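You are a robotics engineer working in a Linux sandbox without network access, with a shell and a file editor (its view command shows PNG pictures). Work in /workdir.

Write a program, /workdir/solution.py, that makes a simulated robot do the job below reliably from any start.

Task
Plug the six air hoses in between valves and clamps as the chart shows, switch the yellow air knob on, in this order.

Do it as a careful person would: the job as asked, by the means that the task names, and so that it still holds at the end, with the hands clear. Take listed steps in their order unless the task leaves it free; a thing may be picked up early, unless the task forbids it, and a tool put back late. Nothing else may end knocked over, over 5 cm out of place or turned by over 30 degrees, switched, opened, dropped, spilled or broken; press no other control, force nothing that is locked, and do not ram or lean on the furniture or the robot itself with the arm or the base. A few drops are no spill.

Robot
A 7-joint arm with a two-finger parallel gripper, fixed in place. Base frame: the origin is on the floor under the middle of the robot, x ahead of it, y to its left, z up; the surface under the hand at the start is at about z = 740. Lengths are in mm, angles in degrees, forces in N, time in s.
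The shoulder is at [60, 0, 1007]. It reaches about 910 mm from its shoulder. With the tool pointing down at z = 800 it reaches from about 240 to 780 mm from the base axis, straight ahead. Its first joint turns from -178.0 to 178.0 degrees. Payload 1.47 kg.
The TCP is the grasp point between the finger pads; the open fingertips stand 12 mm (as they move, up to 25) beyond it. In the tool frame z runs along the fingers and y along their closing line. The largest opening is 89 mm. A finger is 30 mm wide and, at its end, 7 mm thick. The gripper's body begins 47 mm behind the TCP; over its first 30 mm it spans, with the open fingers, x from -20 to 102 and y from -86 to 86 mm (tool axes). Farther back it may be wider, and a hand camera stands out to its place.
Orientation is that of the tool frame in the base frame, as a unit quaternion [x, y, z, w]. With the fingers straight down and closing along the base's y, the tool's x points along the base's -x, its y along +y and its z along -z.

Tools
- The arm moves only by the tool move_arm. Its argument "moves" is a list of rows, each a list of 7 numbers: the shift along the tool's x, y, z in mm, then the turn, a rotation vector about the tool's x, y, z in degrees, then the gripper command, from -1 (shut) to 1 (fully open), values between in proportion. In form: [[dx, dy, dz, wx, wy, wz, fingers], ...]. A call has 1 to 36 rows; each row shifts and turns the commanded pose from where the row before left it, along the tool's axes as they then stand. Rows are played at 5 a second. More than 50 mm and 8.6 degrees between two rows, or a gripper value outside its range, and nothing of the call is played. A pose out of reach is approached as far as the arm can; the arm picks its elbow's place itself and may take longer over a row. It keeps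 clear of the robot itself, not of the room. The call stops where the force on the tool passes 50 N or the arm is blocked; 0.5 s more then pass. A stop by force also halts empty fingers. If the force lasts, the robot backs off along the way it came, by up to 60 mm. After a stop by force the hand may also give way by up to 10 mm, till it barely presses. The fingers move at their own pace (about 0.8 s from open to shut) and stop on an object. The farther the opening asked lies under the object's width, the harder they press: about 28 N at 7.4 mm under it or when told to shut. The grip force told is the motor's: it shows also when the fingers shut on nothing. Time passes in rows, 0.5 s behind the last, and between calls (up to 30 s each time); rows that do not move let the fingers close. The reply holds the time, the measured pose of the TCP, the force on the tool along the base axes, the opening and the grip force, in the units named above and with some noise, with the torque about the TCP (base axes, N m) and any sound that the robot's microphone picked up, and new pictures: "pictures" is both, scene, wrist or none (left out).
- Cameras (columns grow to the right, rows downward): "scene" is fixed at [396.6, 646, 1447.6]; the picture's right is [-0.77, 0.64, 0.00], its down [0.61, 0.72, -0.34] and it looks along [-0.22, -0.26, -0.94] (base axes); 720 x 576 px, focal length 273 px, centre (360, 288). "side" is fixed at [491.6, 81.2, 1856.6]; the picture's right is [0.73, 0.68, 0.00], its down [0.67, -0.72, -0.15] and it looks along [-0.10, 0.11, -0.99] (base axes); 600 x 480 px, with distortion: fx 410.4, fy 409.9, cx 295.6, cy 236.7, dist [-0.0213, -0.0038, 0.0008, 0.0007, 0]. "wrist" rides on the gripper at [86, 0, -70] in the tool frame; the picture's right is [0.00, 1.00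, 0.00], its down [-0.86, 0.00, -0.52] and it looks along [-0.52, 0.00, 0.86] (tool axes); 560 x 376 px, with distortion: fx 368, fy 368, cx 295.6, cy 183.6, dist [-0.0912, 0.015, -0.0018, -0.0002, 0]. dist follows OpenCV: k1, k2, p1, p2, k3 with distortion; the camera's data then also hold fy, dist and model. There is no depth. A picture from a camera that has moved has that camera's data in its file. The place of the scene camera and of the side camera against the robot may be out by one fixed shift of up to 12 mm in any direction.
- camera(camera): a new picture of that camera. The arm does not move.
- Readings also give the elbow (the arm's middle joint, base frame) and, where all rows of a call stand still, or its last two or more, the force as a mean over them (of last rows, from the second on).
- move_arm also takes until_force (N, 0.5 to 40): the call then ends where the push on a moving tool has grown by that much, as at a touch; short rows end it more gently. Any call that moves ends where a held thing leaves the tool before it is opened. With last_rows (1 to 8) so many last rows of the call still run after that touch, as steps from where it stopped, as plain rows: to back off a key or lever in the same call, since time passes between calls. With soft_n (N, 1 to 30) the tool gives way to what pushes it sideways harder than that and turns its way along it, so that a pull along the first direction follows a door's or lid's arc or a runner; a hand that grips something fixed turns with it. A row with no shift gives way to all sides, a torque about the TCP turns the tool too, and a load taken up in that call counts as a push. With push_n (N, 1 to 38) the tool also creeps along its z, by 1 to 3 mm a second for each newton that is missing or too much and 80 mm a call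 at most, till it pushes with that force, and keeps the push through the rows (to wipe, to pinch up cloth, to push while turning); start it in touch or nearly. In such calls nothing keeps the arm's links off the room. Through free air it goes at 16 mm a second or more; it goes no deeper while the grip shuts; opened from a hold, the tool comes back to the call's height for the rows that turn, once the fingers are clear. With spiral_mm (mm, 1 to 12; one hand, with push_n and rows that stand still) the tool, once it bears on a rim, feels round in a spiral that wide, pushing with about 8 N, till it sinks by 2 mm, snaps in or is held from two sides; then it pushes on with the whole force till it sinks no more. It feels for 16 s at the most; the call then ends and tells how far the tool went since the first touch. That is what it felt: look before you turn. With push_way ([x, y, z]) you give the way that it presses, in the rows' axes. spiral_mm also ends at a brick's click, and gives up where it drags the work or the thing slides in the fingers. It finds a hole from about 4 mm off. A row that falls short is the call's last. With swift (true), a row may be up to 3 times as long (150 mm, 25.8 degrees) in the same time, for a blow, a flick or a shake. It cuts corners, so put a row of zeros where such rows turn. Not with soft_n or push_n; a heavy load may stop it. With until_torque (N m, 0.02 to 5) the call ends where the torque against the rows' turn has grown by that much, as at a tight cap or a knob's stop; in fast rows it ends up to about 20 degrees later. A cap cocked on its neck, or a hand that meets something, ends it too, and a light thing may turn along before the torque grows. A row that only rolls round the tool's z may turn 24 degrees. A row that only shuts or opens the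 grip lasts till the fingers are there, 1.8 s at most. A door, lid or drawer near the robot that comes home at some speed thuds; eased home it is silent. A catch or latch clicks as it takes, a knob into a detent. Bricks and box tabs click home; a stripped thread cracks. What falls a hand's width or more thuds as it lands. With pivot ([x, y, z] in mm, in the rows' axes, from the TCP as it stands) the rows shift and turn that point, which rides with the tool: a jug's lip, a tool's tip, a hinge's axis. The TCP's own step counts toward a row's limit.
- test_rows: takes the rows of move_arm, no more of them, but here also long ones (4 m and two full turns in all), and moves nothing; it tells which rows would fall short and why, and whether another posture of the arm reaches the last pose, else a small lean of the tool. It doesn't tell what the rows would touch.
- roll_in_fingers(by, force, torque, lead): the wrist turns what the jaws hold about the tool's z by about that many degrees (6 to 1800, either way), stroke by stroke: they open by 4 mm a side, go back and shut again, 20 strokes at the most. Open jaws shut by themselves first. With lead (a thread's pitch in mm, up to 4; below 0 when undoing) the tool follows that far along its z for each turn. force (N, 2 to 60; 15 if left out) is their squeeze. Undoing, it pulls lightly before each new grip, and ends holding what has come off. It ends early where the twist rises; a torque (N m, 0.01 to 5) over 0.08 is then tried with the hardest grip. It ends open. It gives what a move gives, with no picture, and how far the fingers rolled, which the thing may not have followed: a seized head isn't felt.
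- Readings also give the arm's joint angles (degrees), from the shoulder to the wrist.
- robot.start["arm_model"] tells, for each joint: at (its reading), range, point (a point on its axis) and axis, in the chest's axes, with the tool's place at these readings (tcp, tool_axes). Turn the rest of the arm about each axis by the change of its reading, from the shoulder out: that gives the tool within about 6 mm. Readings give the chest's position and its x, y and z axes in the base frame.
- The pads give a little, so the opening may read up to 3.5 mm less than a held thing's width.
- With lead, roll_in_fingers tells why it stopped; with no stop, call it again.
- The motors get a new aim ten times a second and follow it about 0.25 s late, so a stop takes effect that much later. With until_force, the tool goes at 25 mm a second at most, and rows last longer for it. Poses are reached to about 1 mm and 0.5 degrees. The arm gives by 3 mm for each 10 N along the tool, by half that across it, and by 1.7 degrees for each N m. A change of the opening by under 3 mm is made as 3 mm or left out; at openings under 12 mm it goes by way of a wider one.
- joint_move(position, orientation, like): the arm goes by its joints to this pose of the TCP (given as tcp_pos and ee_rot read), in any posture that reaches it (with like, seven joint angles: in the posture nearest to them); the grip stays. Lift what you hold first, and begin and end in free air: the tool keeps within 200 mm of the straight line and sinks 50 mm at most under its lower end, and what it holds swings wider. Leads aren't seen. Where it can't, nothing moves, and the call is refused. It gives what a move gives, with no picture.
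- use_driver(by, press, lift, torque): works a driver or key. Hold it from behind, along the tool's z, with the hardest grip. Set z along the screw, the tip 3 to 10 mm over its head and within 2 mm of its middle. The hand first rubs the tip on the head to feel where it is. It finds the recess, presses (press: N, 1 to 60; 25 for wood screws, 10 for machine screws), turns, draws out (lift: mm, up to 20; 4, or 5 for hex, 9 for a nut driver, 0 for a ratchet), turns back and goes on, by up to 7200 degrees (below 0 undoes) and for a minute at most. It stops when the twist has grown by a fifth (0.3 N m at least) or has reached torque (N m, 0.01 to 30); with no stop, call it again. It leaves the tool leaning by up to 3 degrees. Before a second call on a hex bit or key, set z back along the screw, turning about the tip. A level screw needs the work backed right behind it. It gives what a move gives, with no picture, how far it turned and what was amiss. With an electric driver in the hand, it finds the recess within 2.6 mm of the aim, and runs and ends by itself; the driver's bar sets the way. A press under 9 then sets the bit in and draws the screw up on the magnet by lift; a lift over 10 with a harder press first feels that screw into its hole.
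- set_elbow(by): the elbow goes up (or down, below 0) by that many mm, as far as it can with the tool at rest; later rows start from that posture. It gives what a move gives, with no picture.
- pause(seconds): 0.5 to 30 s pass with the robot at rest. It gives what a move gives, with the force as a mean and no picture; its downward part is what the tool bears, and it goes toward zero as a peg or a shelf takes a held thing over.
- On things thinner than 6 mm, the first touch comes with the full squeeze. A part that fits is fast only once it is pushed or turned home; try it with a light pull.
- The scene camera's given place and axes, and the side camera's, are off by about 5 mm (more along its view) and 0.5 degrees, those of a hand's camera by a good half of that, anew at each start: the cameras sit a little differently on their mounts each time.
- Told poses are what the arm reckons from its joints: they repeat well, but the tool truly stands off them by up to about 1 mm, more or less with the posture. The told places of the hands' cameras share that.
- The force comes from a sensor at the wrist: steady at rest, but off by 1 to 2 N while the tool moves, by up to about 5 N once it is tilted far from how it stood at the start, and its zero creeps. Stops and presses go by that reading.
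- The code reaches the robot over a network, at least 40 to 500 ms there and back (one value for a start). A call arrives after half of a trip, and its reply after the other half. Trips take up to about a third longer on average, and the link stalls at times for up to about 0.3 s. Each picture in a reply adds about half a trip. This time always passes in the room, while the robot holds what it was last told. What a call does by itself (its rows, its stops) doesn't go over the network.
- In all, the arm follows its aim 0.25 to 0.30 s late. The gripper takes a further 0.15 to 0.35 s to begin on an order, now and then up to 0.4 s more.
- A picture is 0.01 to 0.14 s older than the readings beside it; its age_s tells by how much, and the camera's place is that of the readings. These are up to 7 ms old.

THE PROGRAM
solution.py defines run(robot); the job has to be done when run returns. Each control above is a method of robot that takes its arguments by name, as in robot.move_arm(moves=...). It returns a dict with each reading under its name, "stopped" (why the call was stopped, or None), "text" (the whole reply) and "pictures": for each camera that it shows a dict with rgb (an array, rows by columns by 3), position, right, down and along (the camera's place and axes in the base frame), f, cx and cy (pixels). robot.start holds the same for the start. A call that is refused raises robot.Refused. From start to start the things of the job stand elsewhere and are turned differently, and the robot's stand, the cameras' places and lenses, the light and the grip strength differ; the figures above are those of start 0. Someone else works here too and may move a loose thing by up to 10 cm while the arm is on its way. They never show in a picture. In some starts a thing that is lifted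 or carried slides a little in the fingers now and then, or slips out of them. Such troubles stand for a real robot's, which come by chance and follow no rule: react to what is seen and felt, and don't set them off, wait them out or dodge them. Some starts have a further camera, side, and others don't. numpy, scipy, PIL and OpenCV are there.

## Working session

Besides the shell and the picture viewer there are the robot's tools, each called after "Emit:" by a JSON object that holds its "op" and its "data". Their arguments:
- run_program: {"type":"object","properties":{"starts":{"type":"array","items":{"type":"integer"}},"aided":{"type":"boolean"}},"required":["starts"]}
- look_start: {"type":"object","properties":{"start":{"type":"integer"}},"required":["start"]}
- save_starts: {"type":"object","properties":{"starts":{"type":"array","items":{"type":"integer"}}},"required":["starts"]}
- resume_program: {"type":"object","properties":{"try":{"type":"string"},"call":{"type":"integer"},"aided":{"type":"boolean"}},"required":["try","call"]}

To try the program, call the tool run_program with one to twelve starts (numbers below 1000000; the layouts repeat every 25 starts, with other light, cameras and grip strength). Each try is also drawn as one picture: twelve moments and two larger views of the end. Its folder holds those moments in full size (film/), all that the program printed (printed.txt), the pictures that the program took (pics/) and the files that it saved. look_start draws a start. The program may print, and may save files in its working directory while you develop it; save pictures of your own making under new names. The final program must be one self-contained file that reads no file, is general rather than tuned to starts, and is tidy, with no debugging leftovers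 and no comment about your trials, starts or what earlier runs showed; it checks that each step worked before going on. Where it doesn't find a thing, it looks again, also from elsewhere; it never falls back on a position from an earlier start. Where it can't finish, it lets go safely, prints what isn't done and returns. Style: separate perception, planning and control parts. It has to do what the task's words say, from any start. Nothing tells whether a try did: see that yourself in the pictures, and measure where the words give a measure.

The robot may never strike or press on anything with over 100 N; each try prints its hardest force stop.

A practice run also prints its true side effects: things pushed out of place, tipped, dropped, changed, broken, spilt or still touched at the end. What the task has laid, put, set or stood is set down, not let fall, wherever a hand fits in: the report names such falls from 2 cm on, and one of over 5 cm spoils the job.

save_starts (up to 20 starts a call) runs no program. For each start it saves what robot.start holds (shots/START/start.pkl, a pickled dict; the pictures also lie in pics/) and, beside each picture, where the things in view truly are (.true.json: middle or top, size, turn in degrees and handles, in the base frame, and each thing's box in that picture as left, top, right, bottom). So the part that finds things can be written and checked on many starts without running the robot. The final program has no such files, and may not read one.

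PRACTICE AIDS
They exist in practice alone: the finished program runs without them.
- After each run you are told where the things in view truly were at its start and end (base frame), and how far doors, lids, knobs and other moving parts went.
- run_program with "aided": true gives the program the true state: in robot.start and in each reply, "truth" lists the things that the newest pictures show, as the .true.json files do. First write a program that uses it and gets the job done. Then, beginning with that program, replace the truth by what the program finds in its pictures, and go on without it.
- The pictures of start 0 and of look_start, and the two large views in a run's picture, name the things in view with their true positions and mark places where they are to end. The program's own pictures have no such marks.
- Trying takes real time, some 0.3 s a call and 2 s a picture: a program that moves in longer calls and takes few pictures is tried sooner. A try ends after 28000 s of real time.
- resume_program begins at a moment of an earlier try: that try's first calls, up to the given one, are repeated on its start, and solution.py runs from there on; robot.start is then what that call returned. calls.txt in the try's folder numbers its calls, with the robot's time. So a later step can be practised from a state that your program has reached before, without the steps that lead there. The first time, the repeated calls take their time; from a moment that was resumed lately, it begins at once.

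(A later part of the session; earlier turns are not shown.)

```bash
cd /workdir/src; cat a_geometry.py b_views.py
```

```text
"""Plug six air hoses in between valves and clamps as the chart shows, then turn the air on.

Lengths are in mm, angles in degrees, forces in N. The file has five parts: the known shapes of
robot and panel, perception, planning, control, and the job itself.
"""
import itertools
from collections import Counter
from dataclasses import dataclass
from functools import cached_property, lru_cache

import cv2
import numpy as np
from scipy.optimize import least_squares
from scipy.sparse.csgraph import dijkstra
from scipy.spatial.transform import Rotation

# =================================================================================================
# Shapes and kinematics
# =================================================================================================

UP = np.array([0.0, 0.0, 1.0])
BENCH_Z = 740.0

# The panel's frame: u runs from the valves to the clamps, v to the left, z is the base frame's.
VALVES = {"1": 48.0, "2": 0.0, "3": -48.0}
CLAMPS = {"A": 112.0, "B": 0.0, "C": -112.0}
PORTS = {(name, colour): np.array([u, v, 791.3])
         for name, v in VALVES.items() for colour, u in (("red", -70.0), ("blue", -32.0))}
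PORTS.update({(name, colour): np.array([u, v, 790.0])
              for name, v in CLAMPS.items() for colour, u in (("red", 103.0), ("blue", 33.0))})
KNOB = np.array([-62.0, -130.0, 806.0])
KNOB_WIDTH = 12.0

# Solid parts as (u from, u to, v from, v to, z from, z to).
KNOB_HANDLE = (-82, -42, -150, -110, 770, 807)
PANEL_PARTS = [(-118, 172, -170, 170, 700, 750), (-90, -12, -76, 76, 700, 764),
               (-86, -38, -154, -106, 700, 777), (-68, -56, -106, -76, 700, 768),
               (-70, 260, -188, -170, 700, 751)]
for _v in VALVES.values():
    PANEL_PARTS += [(-89, -13, _v - 20, _v + 20, 700, 791), (-113, -89, _v - 12, _v + 12, 700, 783)]
for _v in CLAMPS.values():
    PANEL_PARTS += [(18, 118, _v - 18, _v + 18, 700, 790), (118, 140, _v - 6, _v + 6, 700, 777),
                    (136, 153, _v - 7, _v + 7, 700, 819), (136, 178, _v - 7, _v + 7, 804, 819)]
PLATE_MIDDLE = (-114, 168, -166, 166, 749, 750)
BENCH_FRONT = -212.0
CHART_FOOT = 185.0

# Parts of the panel that share a colour with the plugs.
PAINTED = {colour: [(u - 15, u + 15, v - 15, v + 15, z - 1, z + 1)
                    for (_, tint), (u, v, z) in PORTS.items() if tint == colour]
           for colour in ("red", "blue")}
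PAINTED["red"] += [(132, 182, v - 11, v + 11, 762, 823) for v in CLAMPS.values()]
PAINTED["brass"] = [(-90, -34, -158, -102, 748, 810), (-71, -53, -106, -74, 752, 772)]

# A plug from hose to tip: (station from, station to, radius, whether it is brass).
PLUG_PARTS = [(-40.0, -23.0, 3.0, False), (-23.0, -18.5, 5.3, False), (-18.5, 1.0, 7.0, False),
              (1.0, 9.0, 7.5, True), (9.0, 21.0, 3.3, True), (21.0, 23.0, 2.2, True)]
PLUG_TIP = 23.0
PLUG_WIDTH = 14.4
SEATED_HEIGHT = 8.0
LYING_Z = BENCH_Z + 8.0
HOSE_RADIUS = 3.0
HOSE_LENGTH = 378.0
# How far a resting hose turns in each of 30 steps from a plug to the top of its bend.
HOSE_BENDS = np.interp(np.arange(30), [12, 19, 23, 29], [0.0, 1.2, 11.0, 11.5])

FULL_GAP = 88.7
LENS_PLACE = np.array([86.0, 0.0, -70.0])
LENS_AXES = np.array([[0.0, 1.0, 0.0], [-0.856, 0.0, -0.517], [-0.517, 0.0, 0.856]])

SHOULDER = np.array([60.0, 0.0, 1007.0])
MAST = np.array([-99.0, 174.0])
LINK_TWIST = np.radians([0, -90, 90, 90, 90, 90, -90])
LINK_A = np.array([0, 0, 0, 52.5, 77.5, 0, 76.0])
LINK_D = np.array([0, 0, 293.0, 0, 342.5, 0, 247.0])
JOINT_SIGN = np.array([1, 1, 1, -1, 1, 1, 1])
JOINT_ZERO = np.array([0, 0, 0, 180, 0, 0, 0])
JOINT_RANGE = np.array([[-175.0, 175], [-116, 118], [-175, 175], [-3, 181], [-175, 175],
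                        [-95, 178], [-175, 175]])


def unit(v):
    v = np.asarray(v, float)
    return v / (np.linalg.norm(v, axis=-1, keepdims=True) + 1e-12)


def distance(a, b):
    return np.linalg.norm(np.asarray(a) - b, axis=-1)


def segment_points(a, b, count):
    shares = np.linspace(0, 1, count)[:, None]
    return a[..., None, :] + shares * (b - a)[..., None, :]


def heading(angle):
    return np.array([np.cos(np.radians(angle)), np.sin(np.radians(angle)), 0.0])


def bearing(v):
    return np.degrees(np.arctan2(v[..., 1], v[..., 0]))


def wrapped(angle):
    return (angle + 180.0) % 360.0 - 180.0


def angle_between(a, b):
    return np.degrees(np.arccos(np.clip(np.sum(unit(a) * unit(b), axis=-1), -1, 1)))


def turn(axis, angle):
    return Rotation.from_rotvec(unit(axis) * np.radians(angle)).as_matrix()


def across(axis, upward=UP):
    """Two unit vectors square to an axis and to each other, the first also square to upward."""
    first = unit(np.cross(axis, upward if abs(axis @ upward) < 0.99 else np.roll(upward, 1)))
    return first, np.cross(axis, first)


@dataclass
class Pose:
    """A place and the axes (columns) of the tool or of the panel, in the base frame."""
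    p: np.ndarray
    R: np.ndarray

    def shifted(self, by):
        return Pose(self.p + by, self.R)

    def raised(self, by):
        return self.shifted(by * UP)

    def turned(self, R, about):
        return Pose(about + R @ (self.p - about), R @ self.R)

    def to_world(self, points):
        return np.asarray(points) @ self.R.T + self.p

    def to_local(self, points):
        return (np.asarray(points) - self.p) @ self.R

    def turn_to(self, other):
        return Rotation.from_matrix(other.R @ self.R.T).as_rotvec(degrees=True)

    def towards(self, other, share):
        part = Rotation.from_rotvec(share * self.turn_to(other), degrees=True).as_matrix()
        return Pose(self.p + share * (other.p - self.p), part @ self.R)


@dataclass
class Plug:
    """A plug's middle and its axis, which points to the tip."""
    centre: np.ndarray
    axis: np.ndarray

    def at(self, station):
        return self.centre + np.multiply.outer(station, self.axis)

    def to_world(self, pose):
        return Plug(pose.to_world(self.centre), pose.R @ self.axis)

    def to_local(self, pose):
        return Plug(pose.to_local(self.centre), self.axis @ pose.R)


def fingertip_z(gap):
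    return -30.0 + np.sqrt(55.0 ** 2 - (gap / 2 - 8.85) ** 2)


def finger_boxes(gap):
    """Pad and shank of both fingers as (x from, x to, y from, y to, z from, z to), tool frame."""
    y, z = gap / 2, fingertip_z(gap)
    one = [(-15, 15, y, y + 7, z - 19, z), (-15, 15, y, y + 13, z - 42, z - 19)]
    return one + [(a, b, -d, -c, e, f) for a, b, c, d, e, f in one]


def body_boxes(gap):
    """Knuckles, housing, the block on its back, the camera and its strut, tool frame."""
    y, z = gap / 2, fingertip_z(gap)
    return [(-15, 15, y, y + 28, -62, z - 42), (-15, 15, -y - 28, -y, -62, z - 42),
            (-12, 12, -y - 46, y + 46, -90, -45), (-24, 24, -48, 48, -85, -47),
            (-37, 37, -50, 50, -185, -85), (-59, -30, -22, 22, -127, -85),
            (74, 107, -21, 21, -100, -64), (35, 80, -7, 7, -130, -90)]


def box_distance(points, boxes):
    """Signed distance of each point to the nearest box."""
    boxes = np.asarray(boxes, float)
    best = np.full(points.shape[:-1], np.inf)
    for low, high in zip(boxes[:, 0::2], boxes[:, 1::2]):
        d = np.maximum(low - points, points - high)
        outside = np.sqrt(np.sum(np.maximum(d, 0) ** 2, axis=-1))
        best = np.minimum(best, outside + np.minimum(d.max(axis=-1), 0))
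    return best


def box_range(frame, boxes, eye, rays):
    """How far each ray goes from the eye till it meets one of a frame's boxes."""
    boxes, ways = np.asarray(boxes, float), (rays @ frame.R)[:, None] + 1e-9
    low, high = ((boxes[:, k::2] - frame.to_local(eye)) / ways for k in (0, 1))
    enter, leave = np.minimum(low, high).max(axis=-1), np.maximum(low, high).min(axis=-1)
    return np.where((enter < leave) & (leave > 0), enter, np.inf).min(axis=-1)


def box_points(boxes, spacing):
    """A lattice of points on the faces of boxes."""
    points = []
    for box in boxes:
        ticks = [np.linspace(a, b, int(np.ceil((b - a) / spacing)) + 1)
                 for a, b in zip(box[0::2], box[1::2])]
        lattice = np.stack(np.meshgrid(*ticks), axis=-1).reshape(-1, 3)
        points.append(lattice[box_distance(lattice, [box]) > -1e-6])
    return np.vstack(points)


def link_turn(joint, angle):
    c, s, one = np.cos(angle), np.sin(angle), np.ones_like(angle)
    ct, st = np.cos(LINK_TWIST[joint]), np.sin(LINK_TWIST[joint])
    rows = [c, -s, 0 * one, s * ct, c * ct, -st * one, s * st, c * st, ct * one]
    return np.stack(rows, axis=-1).reshape(np.shape(angle) + (3, 3))


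def link_frames(q):
    """Origins and axes of the seven links for joint angles q; the last link is the tool."""
    q = np.radians(np.asarray(q, float) * JOINT_SIGN + JOINT_ZERO)
    p, R = SHOULDER, np.broadcast_to(np.eye(3), q.shape[:-1] + (3, 3))
    origins, axes = [], []
    for joint in range(7):
        p = p + R[..., 0] * LINK_A[joint]
        R = R @ link_turn(joint, q[..., joint])
        p = p + R[..., 2] * LINK_D[joint]
        origins.append(p)
        axes.append(R)
    return np.stack(origins, axis=-2), np.stack(axes, axis=-3)


def joint_margin(q):
    return np.minimum(q - JOINT_RANGE[:, 0], JOINT_RANGE[:, 1] - q).min(axis=-1)


def inverse_kinematics(pose):
    """Joint angles that reach a pose, for a sweep of the last joint."""
    q7 = np.radians(np.arange(-170.0, 171.0, 2.5))
    R6 = pose.R @ np.swapaxes(link_turn(6, q7), -1, -2)
    wrist = pose.p - pose.R[:, 2] * LINK_D[6] - R6[..., 0] * LINK_A[6]
    shoulder = np.einsum("nji,nj->ni", R6, SHOULDER - wrist)
    upper, fore = np.hypot(LINK_A[3], LINK_D[2]), np.hypot(LINK_A[4], LINK_D[4])
    with np.errstate(invalid="ignore", divide="ignore"):
        bend = np.arccos((upper ** 2 + fore ** 2 - np.sum(shoulder ** 2, 1)) / (2 * upper * fore))
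        q4 = bend - np.arctan2(LINK_A[3], LINK_D[2]) - np.arctan2(LINK_A[4], LINK_D[4])
        radial = -LINK_A[3] * np.cos(q4) - LINK_D[2] * np.sin(q4) - LINK_A[4]
        axial = -LINK_A[3] * np.sin(q4) + LINK_D[2] * np.cos(q4) - LINK_D[4]
        roll = np.arcsin(shoulder[:, 2] / radial)
    found = []
    for q5 in (roll, np.pi - roll):
        q6 = np.arctan2(axial, radial * np.cos(q5)) - np.arctan2(shoulder[:, 1], shoulder[:, 0])
        R3 = R6 @ np.swapaxes(link_turn(3, q4) @ link_turn(4, q5) @ link_turn(5, q6), -1, -2)
        for side in (1, -1):
            q1 = np.arctan2(side * R3[:, 1, 2], side * R3[:, 0, 2])
            q2 = side * np.arccos(np.clip(R3[:, 2, 2], -1, 1))
            q3 = np.arctan2(side * R3[:, 2, 1], -side * R3[:, 2, 0])
            found.append(np.column_stack([q1, q2, q3, q4, q5, q6, q7]))
    q = np.degrees(np.vstack(found))
    q = wrapped((q[np.isfinite(q).all(axis=1)] - JOINT_ZERO) * JOINT_SIGN)
    return q[joint_margin(q) > 5]


def track(q, poses):
    """Follow poses from each of the postures q with the least joint motion.

    Returns the joint angles (pose, posture, joint) and which postures never fell short.
    """
    q, trail = np.array(q, float), []
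    kept = np.ones(len(q), bool)
    for pose in poses:
        for _ in range(3):
            origins, axes = link_frames(q)
            miss = Rotation.from_matrix(pose.R @ np.swapaxes(axes[:, 6], 1, 2)).as_rotvec()
            error = np.hstack([pose.p - origins[:, 6], 200 * miss])
            spin = axes[..., 2] * JOINT_SIGN[:, None]
            jacobian = np.concatenate([np.cross(spin, origins[:, 6:] - origins), 200 * spin], 2)
            normal = np.swapaxes(jacobian, 1, 2) @ jacobian + 25 * np.eye(6)
            q = q + np.degrees(jacobian @ np.linalg.solve(normal, error[..., None]))[..., 0]
        kept &= (np.linalg.norm(error, axis=1) < 2) & (joint_margin(q) > 5)
        trail.append(q)
    return np.array(trail), kept



# =================================================================================================
# Perception
# =================================================================================================


def ramp(values, low, high):
    return np.clip((values - low) / (high - low), 0, 1)


class View:
    """A picture, its camera, and the hand that may hide part of it."""

    def __init__(self, picture, hand=None, gap=FULL_GAP):
        self.rgb = np.asarray(picture["rgb"], np.float32)
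        self.size = np.array(self.rgb.shape[1::-1])
        self.focal = np.array([picture["f"], picture.get("fy", picture["f"])], float)
        self.centre = np.array([picture["cx"], picture["cy"]], float)
        self.distortion = np.array(picture.get("dist", np.zeros(5)), float)
        axes = np.column_stack([picture["right"], picture["down"], picture["along"]])
        self.told = Pose(np.array(picture["position"], float),
                         Rotation.from_matrix(axes).as_matrix())
        self.hand, self.gap = hand, gap
        self.correct(np.zeros(6), np.ones(3))

    def mounted(self, mount):
        twist = Rotation.from_rotvec(mount[3:], degrees=True).as_matrix()
        return Pose(self.told.to_world(mount[:3]), self.told.R @ twist)

    def correct(self, mount, white, panel=None):
        """Allow for how the camera sits on its mount and for its colour cast.

        Brass has to be told from the bench's wood; before the panel a duller shade will do.
        """
        self.eye = self.mounted(mount)
        r, g, b = np.moveaxis(np.log(self.rgb / white.astype(np.float32) + 8), -1, 0)
        duller = np.float32(0.3) * (self.outline(panel, [PLATE_MIDDLE]) if panel else 0)
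        self.maps = {"red": ramp(r - np.maximum(g, b), 0.55, 0.95),
                     "blue": ramp(b - r, 0.2, 0.6) * ramp(b - g, 0.05, 0.25),
                     "brass": ramp(g - b + duller, 0.62, 0.95) * ramp(r - g, 0.7, 0.5)}

    def project(self, points, eye=None):
        local = (eye or self.eye).to_local(points)
        depth = np.maximum(local[..., 2], 1e-3)
        x, y = np.clip(local[..., 0] / depth, -2, 2), np.clip(local[..., 1] / depth, -2, 2)
        k1, k2, p1, p2, k3 = self.distortion
        r2 = x * x + y * y
        radial = 1 + r2 * (k1 + r2 * (k2 + r2 * k3))
        bent = [x * radial + 2 * p1 * x * y + p2 * (r2 + 2 * x * x),
                y * radial + 2 * p2 * x * y + p1 * (r2 + 2 * y * y)]
        pixels = np.stack(bent, axis=-1) * self.focal + self.centre
        return np.where((r2 < 4)[..., None], pixels, -1e3)

    def rays(self, pixels):
        matrix = np.eye(3)
        matrix[[0, 1], [0, 1]], matrix[:2, 2] = self.focal, self.centre
        flat = cv2.undistortPoints(np.reshape(pixels, (-1, 1, 2)).astype(float), matrix,
                                   self.distortion)[:, 0]
        return unit(np.column_stack([flat, np.ones(len(flat))]) @ self.eye.R.T)

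    def sample(self, image, points):
        """What an image holds where these points show, and zero outside it."""
        pixels = self.project(points).astype(np.float32).reshape(-1, 2)
        padded = np.pad(pixels, ((0, -len(pixels) % 1024 + 1024), (0, 0))).reshape(-1, 1024, 2)
        values = cv2.remap(image, padded, None, cv2.INTER_LINEAR)
        shape = image.shape[2:]
        return values.reshape((-1,) + shape)[:len(pixels)].reshape(np.shape(points)[:-1] + shape)

    def outline(self, frame, boxes):
        """The mask of the pixels that boxes cover."""
        mask = np.zeros(self.rgb.shape[:2], np.uint8)
        for box in boxes:
            pixels = self.project(frame.to_world(box_points([box], 12)))
            pixels = pixels[pixels[:, 0] > -1e3]
            if len(pixels) > 2:
                cv2.fillConvexPoly(mask, cv2.convexHull(np.round(pixels).astype(np.int32)), 1)
        return mask

    @cached_property
    def unhidden(self):
        """One where the fingers hide nothing."""
        if self.hand is None:
            return np.ones(self.rgb.shape[:2], np.float32)
        boxes = finger_boxes(self.gap) + body_boxes(self.gap)[:2]
        return 1 - cv2.dilate(self.outline(self.hand, boxes), np.ones((7, 7))).astype(np.float32)


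def level_grid(frame, us, vs, z):
    u, v = np.meshgrid(us, vs)
    return frame.to_world(np.stack([u, v, np.full_like(u, z)], axis=-1))


def panel_frame(x, y, z, yaw):
    return Pose(np.array([x, y, z], float), turn(UP, yaw))


def guess_panel(view):
    """Where the pattern of port rings and knob fits a picture best: (score, panel frame)."""
    cell, rim = 4.0, 45
    xs, ys = np.arange(-100, 1100, cell), np.arange(-900, 900, cell)
    grid = level_grid(panel_frame(0, 0, 0, 0), xs, ys, 791.0)
    spots = {}
    for colour, image in view.maps.items():
        flat = view.sample(image, grid)
        spot = cv2.GaussianBlur(flat, (0, 0), 2.0) - cv2.GaussianBlur(flat, (0, 0), 7.0)
        spots[colour] = np.tanh(spot / 0.25)
    marks = [(colour, place) for (_, colour), place in PORTS.items()] + 3 * [("brass", KNOB)]
    best = (-np.inf, None)
    for yaw in np.arange(-180, 180, 3.0):
        score = 0
        for colour, place in marks:
            dx, dy = np.round(turn(UP, yaw) @ place / cell)[:2].astype(int)
            score = score + spots[colour][rim + dy:dy - rim, rim + dx:dx - rim]
        row, column = np.unravel_index(score.argmax(), score.shape)
        if score[row, column] > best[0]:
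            best = (score[row, column], panel_frame(xs[column + rim], ys[row + rim], 0, yaw))
    return best


def find_ring(view, place, colour, reach=10.0):
    """The pixel at the middle of the port ring that is expected near a place, or None."""
    cell, half = 0.5, 32
    ticks = np.arange(-half - reach / cell, half + reach / cell + 1) * cell
    patch = view.sample(view.rgb, level_grid(Pose(place, np.eye(3)), ticks, ticks, 0.0))
    tint = (patch[..., 0] - patch[..., 2]) * (1 if colour == "red" else -1)
    radius = np.hypot(*np.mgrid[-half:half + 1, -half:half + 1]) * cell
    ring = cv2.GaussianBlur(((radius > 6.2) & (radius < 12.4)).astype(np.float32), (0, 0), 1.2)
    match = cv2.matchTemplate(tint, ring, cv2.TM_CCOEFF_NORMED)
    peak = np.array(np.unravel_index(match.argmax(), match.shape))
    if match.max() < 0.88 or peak.min() < 1 or peak.max() > len(match) - 2:
        return None
    row, column = peak
    lines = np.array([match[row, column - 1:column + 2], match[row - 1:row + 2, column]])
    fraction = 0.5 * (lines[:, 0] - lines[:, 2]) / (lines @ [1, -2, 1])
    return view.project(place + np.append((peak[::-1] + fraction) * cell - reach, 0))


def find_rings(view, panel):
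    """Pairs of a port's place in the panel and its pixel."""
    found = [(place, find_ring(view, panel.to_world(place), colour))
             for (_, colour), place in PORTS.items()]
    return [(place, pixel) for place, pixel in found if pixel is not None]


def fit_panel(views, panel):
    """The panel's frame and the wrist camera's error on its mount, from the port rings."""
    sightings = [(view, *map(np.array, zip(*rings)))
                 for view in views if (rings := find_rings(view, panel))]

    def misfit(x):
        frame = panel_frame(*x[:4])
        misses = [(view.project(frame.to_world(places), view.mounted(x[4:])) - pixels).ravel()
                  for view, places, pixels in sightings]
        return np.concatenate(misses + [x[2:3] / 2, x[4:7] / 5, x[7:] / 0.5])

    first = np.r_[panel.p, bearing(panel.R[:, 0]), np.zeros(6)]
    x = least_squares(misfit, first, loss="soft_l1").x
    return panel_frame(*x[:4]), x[4:]


def plate_white(view, panel):
    """The camera's colour cast, from the grey plate."""
    plate = level_grid(panel, np.arange(20.0, 150, 5), np.r_[-70.0:-40:5, 45.0:75:5], 750.0)
    seen = view.sample(view.rgb, plate)[view.sample(view.unhidden, plate) > 0.9]
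    white = np.median(seen, axis=0) if len(seen) else np.ones(3)
    return white / white.mean()


def read_chart(view, panel):
    """Which clamp each valve feeds, by the chart's straight blue lines; None if it is unclear."""
    v, z = np.meshgrid(np.arange(420.0, -260, -1), np.arange(740.0, 1040))
    face = panel.to_world(np.stack([215 + 0.36 * (z - BENCH_Z), v, z], axis=-1))
    blue, red = (view.sample(view.maps[colour], face) for colour in ("blue", "red"))
    disc = cv2.getStructuringElement(cv2.MORPH_ELLIPSE, (9, 9))
    blobs = cv2.morphologyEx((blue > 0.4).astype(np.uint8), cv2.MORPH_OPEN, disc)
    _, _, stats, dots = cv2.connectedComponentsWithStats(blobs)
    paper = cv2.blur(view.sample(view.rgb, face).min(axis=-1), (45, 45))
    bright = paper[dots[1:, 1].astype(int), dots[1:, 0].astype(int)] > 0.45 * paper.max()
    dots = dots[1:][bright & (stats[1:, 4] > 80) & (stats[1:, 4] < 450)]
    if len(dots) != 6:
        return None
    dots = dots[np.argsort(dots[:, 1])]
    valves, clamps = (row[np.argsort(row[:, 0])] for row in (dots[:3], dots[3:]))
    tint = view.sample(np.log(view.rgb[..., 2] + 8) - np.log(view.rgb[..., 0] + 8), face)
    thin = cv2.morphologyEx(tint, cv2.MORPH_TOPHAT, disc)
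    ink = cv2.dilate(np.maximum.reduce([ramp(thin, 0.1, 0.3), blue, 0.6 * red]), np.ones((3, 3)))
    lines = np.round(segment_points(valves[:, None], clamps[None], 60)).astype(int)
    drawn = ink[lines[..., 1], lines[..., 0]].mean(axis=-1)
    order = max(itertools.permutations(range(3)), key=lambda o: drawn[range(3), o].sum())
    if drawn[range(3), order].min() < 0.8:
        return None
    return {valve: list(CLAMPS)[k] for valve, k in zip(VALVES, order)}
```

```bash
cd /workdir/src; cat c_things.py
```

```text
# Marks by which a plug is known: (station, offset across, what shows there, weight).
PLUG_MARKS = ([(5, side, "brass", 1.0) for side in (-4.5, 0, 4.5)]
              + [(13, 0, "brass", 1.5), (19, 0, "brass", 1.0), (-9, 0, "brass", -2.0),
                 (29, 0, "brass", -1.0), (17, -8, "brass", -1.0), (17, 8, "brass", -1.0)]
              + [(s, side, "hose", 0.7) for s in (-4, -10, -16) for side in (-4.5, 0, 4.5)]
              + [(-27, 0, "hose", 0.7), (-36, 0, "hose", 0.7), (6, 0, "hose", -1.0),
                 (-32, -8, "hose", -0.5), (-32, 8, "hose", -0.5)])


def plug_likeness(view, colour, centres, axes):
    """How much the picture looks like a plug at each of these centres and axes, up to 1."""
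    sideways = unit(np.cross(axes, centres - view.eye.p))
    nearer = np.cross(axes, sideways)
    score = 0
    for station, offset, what, weight in PLUG_MARKS:
        radius = sum(part[2] for part in PLUG_PARTS if part[0] <= station < part[1])
        bulge = np.sqrt(max(radius ** 2 - offset ** 2, 0))
        marks = centres + station * axes + offset * sideways + bulge * nearer
        score = score + weight * view.sample(view.maps[colour if what == "hose" else what], marks)
    return score / sum(max(mark[3], 0) for mark in PLUG_MARKS)


def plug_image(eye, rays, plug, softness):
    """The shares of brass and of hose colour that a plug gives along rays from the eye."""
    lean = rays @ plug.axis
    slant = np.sqrt(np.maximum(1 - lean ** 2, 1e-4))
    towards = plug.centre - eye
    miss = np.abs(np.cross(rays, plug.axis) @ towards) / slant
    station = (lean * (rays @ towards) - towards @ plug.axis) / slant ** 2
    brass, hose = np.zeros(len(rays)), np.zeros(len(rays))
    for first, last, radius, is_brass in PLUG_PARTS[::-1 if lean.mean() > 0 else 1]:
        bulge = np.sqrt(np.maximum(radius ** 2 - miss ** 2, 0)) * np.abs(lean)
        beyond = (np.abs(station - (first + last) / 2) - (last - first) / 2) * slant - bulge
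        cover = ramp(np.maximum(miss - radius, beyond), softness, -softness)
        hidden = cover * (ramp(miss, radius + softness, radius - softness) > 0)
        brass = np.maximum(brass, cover) if is_brass else brass * (1 - hidden)
        hose = hose * (1 - hidden) if is_brass else np.maximum(hose, cover)
    return brass, hose


def plug_patch(view, colour, plug, panel):
    """Rays round a plug in a picture, what they show, and whether that says anything of it."""
    ends = view.project(plug.at(np.array([-30.0, 22.0])))
    scale = view.focal[0] / distance(plug.centre, view.eye.p)
    mask = np.zeros(view.rgb.shape[:2], np.uint8)
    cv2.line(mask, *map(tuple, np.round(ends).astype(int).tolist()), 1, max(int(24 * scale), 3))
    rows, columns = np.nonzero(mask * view.unhidden)
    stride = max(int(scale / 1.2), 1)
    picked = (rows % stride == 0) & (columns % stride == 0)
    rows, columns = rows[picked], columns[picked]
    if len(rows) < 20:
        return None
    rays = view.rays(np.column_stack([columns, rows]))
    reach = distance(plug.centre, view.eye.p)
    free = box_range(panel, PANEL_PARTS, view.eye.p, rays) > reach - 8
    return rays, [(view.maps[what][rows, columns],
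                   free & ~np.isfinite(box_range(panel, PAINTED[what], view.eye.p, rays)))
                  for what in ("brass", colour)], max(1.2 / scale, 0.8)


def fit_plug(views, colour, plug, panel, firmness=(0.02, 0.02, 0.02, 0.01, 0.01), frame=np.eye(3)):
    """Refine a plug by its outline in pictures; returns it and how well it fits, up to 1.

    The plug is held to its first place along the frame's axes, and to its first axis sideways and
    upwards, with the given firmness.
    """
    swing = np.array(across(plug.axis, frame[:, 2]))

    def moved(x):
        return Plug(plug.centre + frame @ x[:3], unit(plug.axis + np.radians(x[3:]) @ swing))

    def pairs(x, blur):
        return [(shown[usable], seen[usable]) for view, (rays, layers, softness) in patches
                for shown, (seen, usable) in zip(
                    plug_image(view.eye.p, rays, moved(x), softness * blur), layers)]

    def misfit(x, blur):
        return np.concatenate([shown - seen for shown, seen in pairs(x, blur)] + [x * firmness])

    x = np.zeros(5)
    for blur in (2.5, 1.0):
        patches = [(view, patch) for view in views
                   if (patch := plug_patch(view, colour, moved(x), panel))]
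        if not patches:
            return plug, 0.0
        x = least_squares(misfit, x, args=(blur,), diff_step=None, x_scale=1.0, max_nfev=12,
                          ftol=1e-4).x
    shown, seen = (np.concatenate(side) for side in zip(*pairs(x, 1.0)))
    return moved(x), float(np.minimum(shown, seen).sum() / (shown.sum() + 20))


def pinched(plug):
    """A plug in the tool's frame, once the pads have centred it."""
    return Plug(plug.centre * [1, 0, 1], unit(plug.axis * [1, 0, 1]))


def fit_held_plug(view, colour, grip, panel):
    """How a plug lies in the fingers, and how well that fits the picture."""
    sight = unit(grip.centre - LENS_PLACE)
    frame = view.hand.R @ np.column_stack([sight, np.cross([0, 1, 0], sight), [0, 1, 0]])
    plug, fit = fit_plug([view], colour, grip.to_world(view.hand), panel, (2, 0.05, 2, 1, 2), frame)
    return plug.to_local(view.hand), fit


def distinct(centres, axes, scores, least, most):
    """The best of many guesses at plugs, none of which overlaps a better one."""
    stations, found = np.linspace(-14, 14, 8), []
    spines = centres[:, None] + stations[:, None] * axes[:, None]
    left = np.nonzero(scores > least)[0]
    while len(left) and len(found) < most:
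        best = left[scores[left].argmax()]
        found.append(Plug(centres[best], axes[best]))
        left = left[distance(spines[left, :, None], spines[best]).min(axis=(1, 2)) > 7]
    return found


def bright_pixels(image, stride):
    rows, columns = np.nonzero(image[::stride, ::stride] > 0.6)
    return np.column_stack([columns, rows]) * stride


def find_lying_plugs(view, colour, panel):
    """The plugs of a colour that lie on the bench."""
    pixels = bright_pixels(view.maps["brass"], max(int(500 / (view.eye.p[2] - BENCH_Z)), 1))
    if not len(pixels):
        return []
    rays = view.rays(pixels)
    collars = view.eye.p + rays * ((panel.p[2] + LYING_Z - view.eye.p[2]) / rays[:, 2:])
    local = panel.to_local(collars)
    collars = collars[(rays[:, 2] < 0) & (local[:, 0] > BENCH_FRONT - 20)
                      & (box_distance(local, PAINTED["brass"]) > 15)][:3000]
    ways = np.array([heading(angle) for angle in range(0, 360, 5)])
    axes = np.tile(ways, (len(collars), 1))
    centres = np.repeat(collars, len(ways), axis=0) - 5 * axes
    return distinct(centres, axes, plug_likeness(view, colour, centres, axes), 0.6, 8)


def common_places(views, images, panel, zone):
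    """Places in a zone that are bright in the images of two views."""
    heights = panel.p[2] + np.arange(LYING_Z - 2, 1000, 2.0)
    places = [np.empty((0, 3))]
    for (view, image), (other, its_image) in itertools.combinations(zip(views, images), 2):
        pixels = bright_pixels(image, 2)
        if len(pixels):
            rays = view.rays(pixels[::len(pixels) // 2000 + 1])[:, None]
            points = view.eye.p + rays * (heights[:, None] - view.eye.p[2]) / rays[..., 2:]
            places.append(points[other.sample(cv2.dilate(its_image, None), points) > 0.5])
    places = np.unique(np.round(np.vstack(places) / 3), axis=0) * 3
    local = panel.to_local(places)
    places = places[(box_distance(local, PANEL_PARTS) > 2) & (box_distance(local, [zone]) < 0)]
    return places[::len(places) // 800 + 1]


def plug_hints(views, colour, panel, seated, zone):
    """Places where a loose plug may have its collar or its thick sleeve, and that part's station."""
    rims = [(u - 6, u + 6, v - 6, v + 6, z, z + 7) for u, v, z in (PORTS[port] for port in seated)]
    brass = [view.maps["brass"] * (view.outline(panel, PAINTED["brass"] + rims) == 0)
             for view in views]
    disc = cv2.getStructuringElement(cv2.MORPH_ELLIPSE, (9, 9))
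    thick = [cv2.erode(view.maps[colour], disc) for view in views]
    collars, sleeves = (common_places(views, images, panel, zone) for images in (brass, thick))
    return np.vstack([collars, sleeves]), np.repeat([6.0, -9.0], [len(collars), len(sleeves)])


def find_loose_plugs(views, colour, panel, seated, zone, on_bench=True):
    """The plugs of a colour in a zone but in no port, from pictures from different sides.

    Those that lie flat on the bench may be left out. Returns (fit, plug), the best first.
    """
    homes = np.reshape([PORTS[port] + SEATED_HEIGHT * UP for port in seated], (-1, 3))

    def possible(centres, axes):
        middles, ends = panel.to_local(centres), panel.to_local(centres + 12 * axes)
        return ((distance(middles[..., None, :], homes).min(axis=-1, initial=99) > 14)
                & (box_distance(ends, PANEL_PARTS) > -5) & (ends[..., 2] > BENCH_Z)
                & (on_bench | (middles[..., 2] > LYING_Z + 9) | (axes[..., 2] < -0.4)))

    def likeness(centres, axes):
        return np.sort([plug_likeness(view, colour, centres, axes) for view in views], axis=0)

    places, stations = plug_hints(views, colour, panel, seated, zone)
    ways = np.array([np.sin(tilt) * heading(angle) - np.cos(tilt) * UP
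                     for tilt in np.radians(np.arange(0.1, 140, 10))
                     for angle in np.arange(0, 360, 10 / np.sin(tilt))])
    axes = np.tile(ways, (len(places), 1))
    centres = (places[:, None] - stations[:, None, None] * ways).reshape(-1, 3)
    for station in (-30, -15):
        kept = sum(view.sample(view.maps[colour], centres + station * axes) > 0.5 for view in views) > 1
        centres, axes = centres[kept], axes[kept]
    kept = possible(centres, axes)
    centres, axes, found = centres[kept], axes[kept], []
    for guess in distinct(centres, axes, likeness(centres, axes)[-2:].mean(axis=0), 0.55, 7):
        plug, fit = fit_plug(views, colour, guess, panel)
        least = 0.65 if likeness(plug.centre, plug.axis)[-1] > 0.7 else 0.8
        if (fit > least and possible(plug.centre, plug.axis)
                and all(distance(plug.centre, other.centre) > 8 for _, other in found)):
            found.append((fit, plug))
    return sorted(found, key=lambda pair: -pair[0])


def shows_no_plug(view, plug):
    """Whether a picture shows that a plug which should be here is not."""
    spine = plug.at(np.linspace(-30, -12, 10))
    coloured = cv2.dilate(np.maximum(view.maps["red"], view.maps["blue"]), None)
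    return view.sample(view.unhidden, spine).min() > 0.9 and view.sample(coloured, spine).mean() < 0.4


def knob_angle(view, panel):
    """Where the knob's mark points in the panel's frame (0 is off, 90 on); None if it is hidden."""
    angles = np.arange(-180, 180, 2)
    marks = np.array([[KNOB + radius * heading(angle) + offset * heading(angle + 90)
                       for radius in range(7, 17) for offset in (-3.6, 0, 3.6)]
                      for angle in angles])
    shine = np.log(view.sample(view.rgb, panel.to_world(marks))[..., 0] + 8)
    left, middle, right = np.median(shine.reshape(len(angles), -1, 3), axis=1).T
    contrast = cv2.blur(np.minimum(left, right) - middle, (1, 3))[:, 0]
    return float(angles[contrast.argmax()]) if contrast.max() > 0.1 else None


@dataclass
class Hose:
    """A hose on the bench: its plugs and its middle line from the first to the second."""
    plugs: tuple
    line: np.ndarray
    crossed: list = ()

    def reversed(self):
        return Hose(self.plugs[::-1], self.line[::-1],
                    [(len(self.line) - 1 - place, above) for place, above in self.crossed])

    @property
    def side(self):
        """1 where the other leg belongs on the left, looking along the first plug; else -1."""
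        turns = wrapped(np.diff(bearing(np.diff(self.line, axis=0))))
        return -1 if turns.sum() > 0 else 1

    @property
    def untwisted(self):
        """Whether it lies as an open U, so that it is known how it will hang."""
        half = len(self.line) // 2
        return distance(self.line[:half - 6, None], self.line[half + 6:]).min() > 18


def hose_ridges(view, colour):
    """An image that is brightest along the middle of hoses, and middling behind the fingers."""
    shine = view.rgb[..., 0 if colour == "red" else 2]
    solid = view.maps[colour] > 0.9
    level = np.percentile(shine[solid], 70) if solid.any() else 255.0
    ridges = cv2.GaussianBlur(view.maps[colour] * np.minimum(shine / level, 1), (0, 0), 1.0)
    return np.where(view.unhidden > 0, ridges, 0.45).astype(np.float32)


def trace_leg(view, ridges, plug, height, sense):
    """Likely courses of a hose from a plug to the top of its bend: (scores, lines, bearings)."""
    step = HOSE_LENGTH / 2 / len(HOSE_BENDS)
    lines = np.append(plug.at(-PLUG_TIP)[:2], height)[None, None]
    bearings, scores = np.array([bearing(-plug.axis)]), np.zeros(1)
    choices = np.array([-20, -12, -7, -3.5, -1.5, 0, 1.5, 3.5, 7, 12, 20])
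    for k, usual in enumerate(sense * HOSE_BENDS):
        parent = np.repeat(np.arange(len(lines)), len(choices))
        extra = np.tile(choices, len(lines))
        onward = bearings[parent] + usual + extra
        way = np.column_stack([np.cos(np.radians(onward)), np.sin(np.radians(onward)), 0 * extra])
        place = lines[parent, -1] + step * way
        total = (scores[parent] + view.sample(ridges, place)
                 + view.sample(ridges, place - step / 2 * way)
                 - (0.015 if k > 1 else 0.002) * np.abs(extra) * np.minimum(np.abs(extra), 10))
        order = np.argsort(-total)[:1500]
        cells = np.round(place[order, :2] / 1.5) @ [1e6, 1e3] + np.round(onward[order] / 4)
        best = order[np.sort(np.unique(cells, return_index=True)[1])[:250]]
        lines = np.concatenate([lines[parent[best]], place[best, None]], axis=1)
        bearings, scores = onward[best], total[best]
    return scores, lines, bearings


def join_legs(leg, other):
    """The best whole line from two sets of legs that bend towards each other, and its score."""
    (worth, lines, ways), (other_worth, other_lines, other_ways) = leg, other
    apart = distance(lines[:, None, -1], other_lines[:, -1])
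    kink = np.abs(wrapped(ways[:, None] - other_ways + 180))
    total = (worth[:, None] + other_worth - 0.6 * np.maximum(apart - 5, 0)
             - 0.1 * np.maximum(kink - 15, 0))
    a, b = np.unravel_index(total.argmax(), total.shape)
    top = (lines[a, -1] + other_lines[b, -1]) / 2
    return total[a, b], np.vstack([lines[a, :-1], top, other_lines[b, -2::-1]])


def trace_hoses(view, colour, plugs, panel):
    """Pair plugs by following their hoses to where they meet."""
    ridges, height = hose_ridges(view, colour), panel.p[2] + BENCH_Z + 4
    legs = [{sense: trace_leg(view, ridges, plug, height, sense) for sense in (1, -1)}
            for plug in plugs]
    joined = {(i, j): max((join_legs(legs[i][sense], legs[j][-sense]) for sense in (1, -1)),
                          key=lambda join: join[0])
              for i, j in itertools.combinations(range(len(plugs)), 2)}
    sets = [pairs for count in range(4) for pairs in itertools.combinations(joined, count)
            if len(set(sum(pairs, ()))) == 2 * count]
    best = max(sets, key=lambda pairs: sum(joined[pair][0] - 55 for pair in pairs))
    return [Hose((plugs[i], plugs[j]), joined[i, j][1]) for i, j in best]


def crossings(hose, other):
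    """Where two hoses cross, as fractional places in the lines of each."""
    a, b = hose.line[:-1, None, :2], other.line[None, :-1, :2]
    da, db = np.diff(hose.line, axis=0)[:, None, :2], np.diff(other.line, axis=0)[None, :, :2]

    def cross(first, second):
        return first[..., 0] * second[..., 1] - first[..., 1] * second[..., 0]

    s, t = cross(b - a, db) / (cross(da, db) + 1e-9), cross(b - a, da) / (cross(da, db) + 1e-9)
    return [(i + s[i, j], j + t[i, j])
            for i, j in zip(*np.nonzero((s >= 0) & (s < 1) & (t >= 0) & (t < 1)))]


def along_line(line, places):
    return np.stack([np.interp(places, np.arange(len(line)), part) for part in line.T], axis=-1)


def shading_break(view, colour, hose, place):
    """How sharply the shading changes along a hose near a place; the upper hose's does not."""
    points = along_line(hose.line, place + np.linspace(-2.2, 2.2, 41)) + 3 * UP
    sideways = np.cross(unit(np.gradient(points, axis=0)), UP)
    band = points[:, None] + sideways[:, None] * np.linspace(-1.5, 1.5, 5)[:, None]
    shine = np.log(view.sample(view.rgb, band)[..., 0 if colour == "red" else 2] + 5)
    return float(np.abs(shine[4:] - shine[:-4]).mean())


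def crossings_of(view, colour, hose, hoses):
    """Where others cross a hose: (place in its line, how clearly it lies on top, or below 0 not)."""
    return [(place, np.log(shading_break(view, colour, other, its)
                           / shading_break(view, colour, hose, place)))
            for other in hoses if other is not hose for place, its in crossings(hose, other)]


def find_hoses(view, colour, panel):
    """The hoses of a colour on the bench, and all plugs seen there."""
    plugs = find_lying_plugs(view, colour, panel)
    hoses = trace_hoses(view, colour, plugs, panel)
    for hose in hoses:
        hose.crossed = crossings_of(view, colour, hose, hoses)
    return hoses, plugs
```

```bash
cd /workdir/src; cat d_postures.py
```

```text
# =================================================================================================
# Planning
# =================================================================================================

FURNITURE = [(BENCH_FRONT, 600, -1000, 1000, 0, BENCH_Z), (470, 900, -1000, 1000, 0, 2000),
             (-1500, 900, 820, 1200, 0, 2000)]
ARCH_TOP = 995.0


@lru_cache(maxsize=None)
def hand_points(gap, spacing):
    """Points on the fingers and on the rest of the hand, in the tool frame."""
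    return box_points(finger_boxes(gap), spacing / 2), box_points(body_boxes(gap), spacing)


def plug_beads(plug):
    """Balls that fill a plug, as rows of x, y, z and radius."""
    return np.column_stack([plug.at(np.array([-19.0, -12, -4, 4, 12, 20])), [5, 7, 7, 8, 4, 3]])


def hose_beads(line):
    points = along_line(line, np.arange(0, len(line) - 0.9, 0.5))
    return np.column_stack([points, np.full(len(points), HOSE_RADIUS)])


def arch_beads(plug, other):
    """Balls along the likely arch of a hose between two plugs, wider where it is less sure."""
    t = np.linspace(0, 1, 41)[:, None]
    weights = np.hstack([(1 - t) ** 3, 3 * t * (1 - t) ** 2, 3 * t ** 2 * (1 - t), t ** 3])
    stations = -PLUG_TIP - np.outer(np.arange(20.0, 300, 8), [0, 1])
    lines = weights @ np.hstack([plug.at(stations), other.at(stations[:, ::-1])])
    lengths = np.cumsum(np.linalg.norm(np.diff(lines, axis=1, prepend=lines[:, :1]), axis=2), 1)
    best = np.abs(lengths[:, -1] - HOSE_LENGTH).argmin()
    even = np.interp(t[:, 0] * lengths[best, -1], lengths[best], np.arange(len(t)))
    return np.column_stack([along_line(lines[best], even), HOSE_RADIUS + 40 * np.minimum(t, 1 - t)])


def leaning(pose):
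    """The level direction in which the fingers lean."""
    return unit(pose.R[:, 2] * [1, 1, 0])


def backed_off(pose, by=70.0):
    return pose.shifted(-by * pose.R[:, 2])


def densified(poses, step=60.0, spin=15.0):
    """The poses with so many between them that no step is longer or turns farther."""
    dense = [poses[0]]
    for a, b in zip(poses, poses[1:]):
        count = int(np.ceil(max(distance(a.p, b.p) / step, np.linalg.norm(a.turn_to(b)) / spin)))
        dense += [a.towards(b, k / count) for k in range(1, count + 1)]
    return dense


class Room:
    """What the arm has to keep clear of."""

    def __init__(self, panel, cameras):
        self.panel, self.cameras = panel, np.array(cameras)
        self.seated = set()
        self.arches = {}
        self.loose_arches = {}

    def place(self, u, v, z):
        return self.panel.to_world(np.array([u, v, z], float))

    def way(self, angle, tilt=90.0):
        """A direction that leans from straight down towards an angle in the panel's frame."""
        return (np.sin(np.radians(tilt)) * self.panel.R @ heading(angle)
                - np.cos(np.radians(tilt)) * UP)

    def seated_plug(self, port):
        return Plug(self.panel.to_world(PORTS[port]) + SEATED_HEIGHT * UP, -UP)

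    def seat_first(self, port, loose):
        """Note a hose with one plug in a port and the other loose."""
        self.seated.add(port)
        self.loose_arches[port] = arch_beads(self.seated_plug(port), loose)

    def seat_second(self, first, port):
        self.seated.add(port)
        del self.loose_arches[first]
        self.arches[first, port] = arch_beads(self.seated_plug(first), self.seated_plug(port))

    def unseat(self, port):
        self.seated.remove(port)
        self.loose_arches.pop(port, None)
        for ports in [ports for ports in self.arches if port in ports]:
            del self.arches[ports]
            self.seat_first(ports[ports[0] == port], self.seated_plug(port))

    def furniture_distance(self, points):
        local = self.panel.to_local(points)
        u, v, z = np.moveaxis(local, -1, 0)
        chart = np.maximum.reduce([0.95 * (CHART_FOOT + 0.3 * (z - BENCH_Z) - u), z - 1040,
                                   -220 - v, v - 420])
        cameras = distance(points[..., None, :], self.cameras).min(axis=-1) - 50
        return np.minimum.reduce([box_distance(local, FURNITURE), chart, cameras])

    def solid_distance(self, points):
        plugs = [(u - 7, u + 7, v - 7, v + 7, 700, z + SEATED_HEIGHT + PLUG_TIP)
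                 for u, v, z in (PORTS[port] for port in self.seated)]
        gaps = self.furniture_distance(points)
        local = self.panel.to_local(points)
        low = local[..., 2] < 840
        gaps[low] = np.minimum(gaps[low], box_distance(local[low], PANEL_PARTS + plugs))
        return gaps

    def open_distance(self, points):
        """The distance from the furniture and from all space that the panel's hoses may take."""
        spaces = [(-110, 180, -150, 150, 700, 900 if self.seated else 830)]
        for beads in [*self.arches.values(), *self.loose_arches.values()]:
            local = self.panel.to_local(beads[:, :3])
            (u, v, _), (far_u, far_v, _) = local.min(axis=0) - 35, local.max(axis=0) + 35
            spaces.append((u, far_u, v, far_v, 700, ARCH_TOP))
        return np.minimum(self.furniture_distance(points),
                          box_distance(self.panel.to_local(points), spaces))

    def brushing(self, poses, gap, beads=()):
        """For each pose, how much the hand brushes hoses; infinite where it meets a solid."""
        p, R = np.array([pose.p for pose in poses])[:, None], np.array([pose.R for pose in poses])
        fingers, body = (self.solid_distance(p + points @ np.swapaxes(R, 1, 2)).min(axis=1)
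                         for points in hand_points(gap, 16))
        beads = np.vstack([np.reshape(beads, (-1, 4)), *self.arches.values()])
        apart = box_distance((beads[:, :3] - p) @ R, finger_boxes(gap) + body_boxes(gap))
        closeness = np.clip(1 - apart / (2 * beads[:, 3] + 4), 0, 1.5).max(axis=1, initial=0)
        return np.where((fingers > 2.5) & (body > 5), 200 * closeness ** 2, np.inf)

    def pressing(self, plug, other):
        """How far the hose between two plugs would have to press down those that are in."""
        beads = np.vstack([arch_beads(plug, other), plug_beads(other)])[:, None]
        under = np.vstack([np.empty((0, 4)), *self.arches.values()])
        over = ramp(distance(beads[..., :2], under[:, :2]), 22 + under[:, 3], 8)
        return (over * (under[:, 2] + 2 * HOSE_RADIUS - beads[..., 2])).max(initial=0)

    def above(self, pose):
        """A pose raised into open air, and drawn towards the robot as far as its reach demands."""
        outline = pose.to_world(np.vstack(hand_points(FULL_GAP, 200)))
        for inward in (0, 30, 60, 90, 120):
            shifts = np.outer(np.arange(0.0, 400, 20), UP) - inward * heading(bearing(pose.p))
            clear = self.open_distance(outline + shifts[:, None]).min(axis=1) > 20
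            high = pose.shifted(shifts[clear.argmax() if clear.any() else -1])
            if len(inverse_kinematics(high)) > 25:
                break
        return high

    def way_out(self, pose):
        """From a pose at a plug, back along the fingers and then up into open air."""
        out = backed_off(pose)
        return [out, self.above(out)]

    def reach_cost(self, pose):
        q = inverse_kinematics(pose)
        q = q[::len(q) // 40 + 1]
        return posture_cost(q[self.arm_clearance(q) > 0]).min(initial=np.inf)

    def arm_clearance(self, q):
        """How far the links keep from the room, and the hand from the robot itself."""
        origins, axes = link_frames(q)
        upper = segment_points(origins[..., 0, :], origins[..., 3, :], 4)
        crook = origins[..., 3, :] + axes[..., 3, :, 0] * LINK_A[4]
        fore = segment_points(crook, origins[..., 4, :], 5)
        flange = origins[..., 6, :] - axes[..., 6, :, 2] * LINK_D[6]
        wrist = np.stack([origins[..., 4, :], flange], axis=-2)
        links = np.concatenate([upper[..., 1:, :], fore, wrist], axis=-2)
        corners = np.array([[0, 0, 0], [0, 0, -80], [0, 0, -150], [80, 0, -82.0]])
        hand = origins[..., 6:, :] + corners @ np.swapaxes(axes[..., 6, :, :], -1, -2)
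        column = np.broadcast_to(segment_points(SHOULDER - 330 * UP, SHOULDER, 5),
                                 upper.shape[:-2] + (5, 3))
        trunk = np.concatenate([column, upper], axis=-2)
        outer = np.concatenate([hand, wrist], axis=-2)
        return np.minimum.reduce([
            self.furniture_distance(links).min(axis=-1) - 70,
            distance(np.concatenate([links, hand], axis=-2)[..., :2], MAST).min(axis=-1) - 140,
            distance(outer[..., None, :], trunk[..., None, :, :]).min(axis=(-1, -2)) - 140,
            distance(hand[..., None, :], fore[..., None, :, :]).min(axis=(-1, -2)) - 95])

    def air_around(self, q, held=None):
        """How far arm and hand keep from everything, and the hose of a held plug if there is one.

        That hose also has to hang over the bench.
        """
        origins, axes = link_frames(q)
        tcp, R = origins[..., 6, :], axes[..., 6, :, :]
        outline = np.vstack(hand_points(FULL_GAP, 200)) @ np.swapaxes(R, -1, -2)
        gaps = [self.open_distance(tcp[..., None, :] + outline).min(axis=-1) - 10,
                self.arm_clearance(q)]
        if held is not None:
            end = tcp - (280 + 100 * R[..., 2, :] @ held.axis)[..., None] * UP
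            gaps += [self.open_distance(end), self.panel.to_local(end)[..., 0] - BENCH_FRONT]
        return np.minimum.reduce(gaps)


def posture_cost(q):
    """Low for a posture with the elbow up, the wrist bent the usual way and no joint near a limit."""
    elbow = link_frames(q)[0][..., 3, 2]
    return (2 * np.maximum(25 - joint_margin(q), 0) + 60 * ramp(q[..., 5], 25, -15)
            + 0.3 * np.maximum(SHOULDER[2] + 150 - elbow, 0)
            + 0.2 * np.maximum(np.abs(q[..., 2]) - 70, 0))


def travel(q, other):
    return np.abs(q - other).max(axis=-1) + 0.3 * np.abs(q - other).sum(axis=-1)


def best_posture(room, poses, near):
    """The posture for the first pose from which the arm follows all: (cost, first, last) or None."""
    q = inverse_kinematics(poses[0])
    q = q[room.arm_clearance(q) > 0]
    if not len(q):
        return None
    effort = 0.15 * travel(q, near)
    order = np.argsort(effort + posture_cost(q))[:120]
    chosen = order[::max(len(order) // 30, 1)]
    trail, kept = track(q[chosen], densified(poses))
    kept &= (room.arm_clearance(trail) > 0).all(axis=0)
    jerk = np.abs(np.diff(trail, axis=0, prepend=trail[:1])).max(axis=(0, 2))
    cost = effort[chosen] + posture_cost(trail).max(axis=0) + np.maximum(jerk - 20, 0)
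    best = np.where(kept & (jerk < 50), cost, np.inf).argmin()
    return (cost[best], trail[0, best], trail[-1, best]) if kept[best] and jerk[best] < 50 else None


def plan_route(room, start, goal, held=None):
    """Postures that lead through open air to the goal, also for a held plug's hose; or None."""
    least = np.clip(room.air_around(np.array([start, goal]), held).min(), -15, 0) - 3

    @lru_cache(maxsize=None)
    def passable(a, b):
        path = segment_points(stops[a], stops[b], 26)[1:-1]
        return room.air_around(path, held).min() > least

    chance = np.random.default_rng(0)
    vias = (start + chance.uniform(0, 1, (900, 1)) * (goal - start)
            + chance.normal(0, 1, (900, 7)) * chance.choice([8, 16, 30, 50], (900, 1)))
    vias = vias[(joint_margin(vias) > 5) & (room.air_around(vias, held) > 15)]
    stops = np.vstack([start, goal, vias[:200]])
    places = link_frames(stops)[0][:, 6]
    costs = 20 + travel(stops[:, None], stops) + 0.1 * distance(places[:, None], places)
    for _ in range(300):
        lengths, before = dijkstra(costs, indices=1, return_predecessors=True)
        if not np.isfinite(lengths[0]):
            break
        route = [0]
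        while route[-1] != 1:
            route.append(before[route[-1]])
        blocked = [step for step in zip(route, route[1:]) if not passable(*step)]
        if not blocked:
            return list(stops[route[1:]])
        for a, b in blocked:
            costs[a, b] = costs[b, a] = np.inf
    return None


def swings_wide(start, goal):
    """Whether the tool strays far from the straight line between two postures."""
    path = link_frames(segment_points(start, goal, 15))[0][:, 6]
    line = segment_points(path[0], path[-1], 40)
    return (distance(path[:, None], line).min(axis=1).max() > 160
            or path[:, 2].min() < line[:, 2].min() - 35 or np.abs(goal - start).max() > 150)


def looking_pose(target, way, reach, down):
    """The tool's pose with its camera looking this way at a target; down is the picture's."""
    way = unit(way)
    right = unit(np.cross(down, way))
    R = np.column_stack([right, np.cross(way, right), way]) @ LENS_AXES
    return Pose(target - reach * way - R @ LENS_PLACE, Rotation.from_matrix(R).as_matrix())


def best_viewpoints(room, poses, near):
    """The postures for those of some (penalty, pose) that lie in open air, the easiest first."""
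    options = []
    for penalty, pose in sorted(poses, key=lambda pair: pair[0]):
        if len(options) > 2 and penalty > min(cost for cost, _ in options) - 25:
            break
        found = best_posture(room, [pose], near)
        if found and room.air_around(found[1]) > 0:
            options.append((penalty + found[0], found[1]))
    return [posture for _, posture in sorted(options, key=lambda option: option[0])]


def side_views(room, place, earlier, reach):
    """Poses to see a plug near a place from a new side and past the panel's parts: (penalty, pose)."""
    spots = place + np.array([15 * heading(angle) - depth * UP
                              for angle in range(0, 360, 60) for depth in (0, 12)])
    spots = spots[box_distance(room.panel.to_local(spots), PANEL_PARTS) > 0]
    poses = []
    for angle, tilt in itertools.product(range(-140, 141, 20), (30, 42, 54)):
        way = room.way(angle, tilt)
        eye = place - reach * way
        hidden = box_range(room.panel, PANEL_PARTS, eye, unit(spots - eye)) < distance(spots, eye)
        apart = [angle_between(way, view.eye.R[:, 2]) for view in earlier]
        penalty = (15 * hidden.sum() + abs(tilt - 50) + 4 * max(50 - min(apart, default=50), 0)
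                   + 2 * max(max(apart, default=0) - 90, 0))
        poses += [(penalty, looking_pose(place, way, reach, room.way(angle + roll)))
                  for roll in (0, 70, -70)]
    return poses
```

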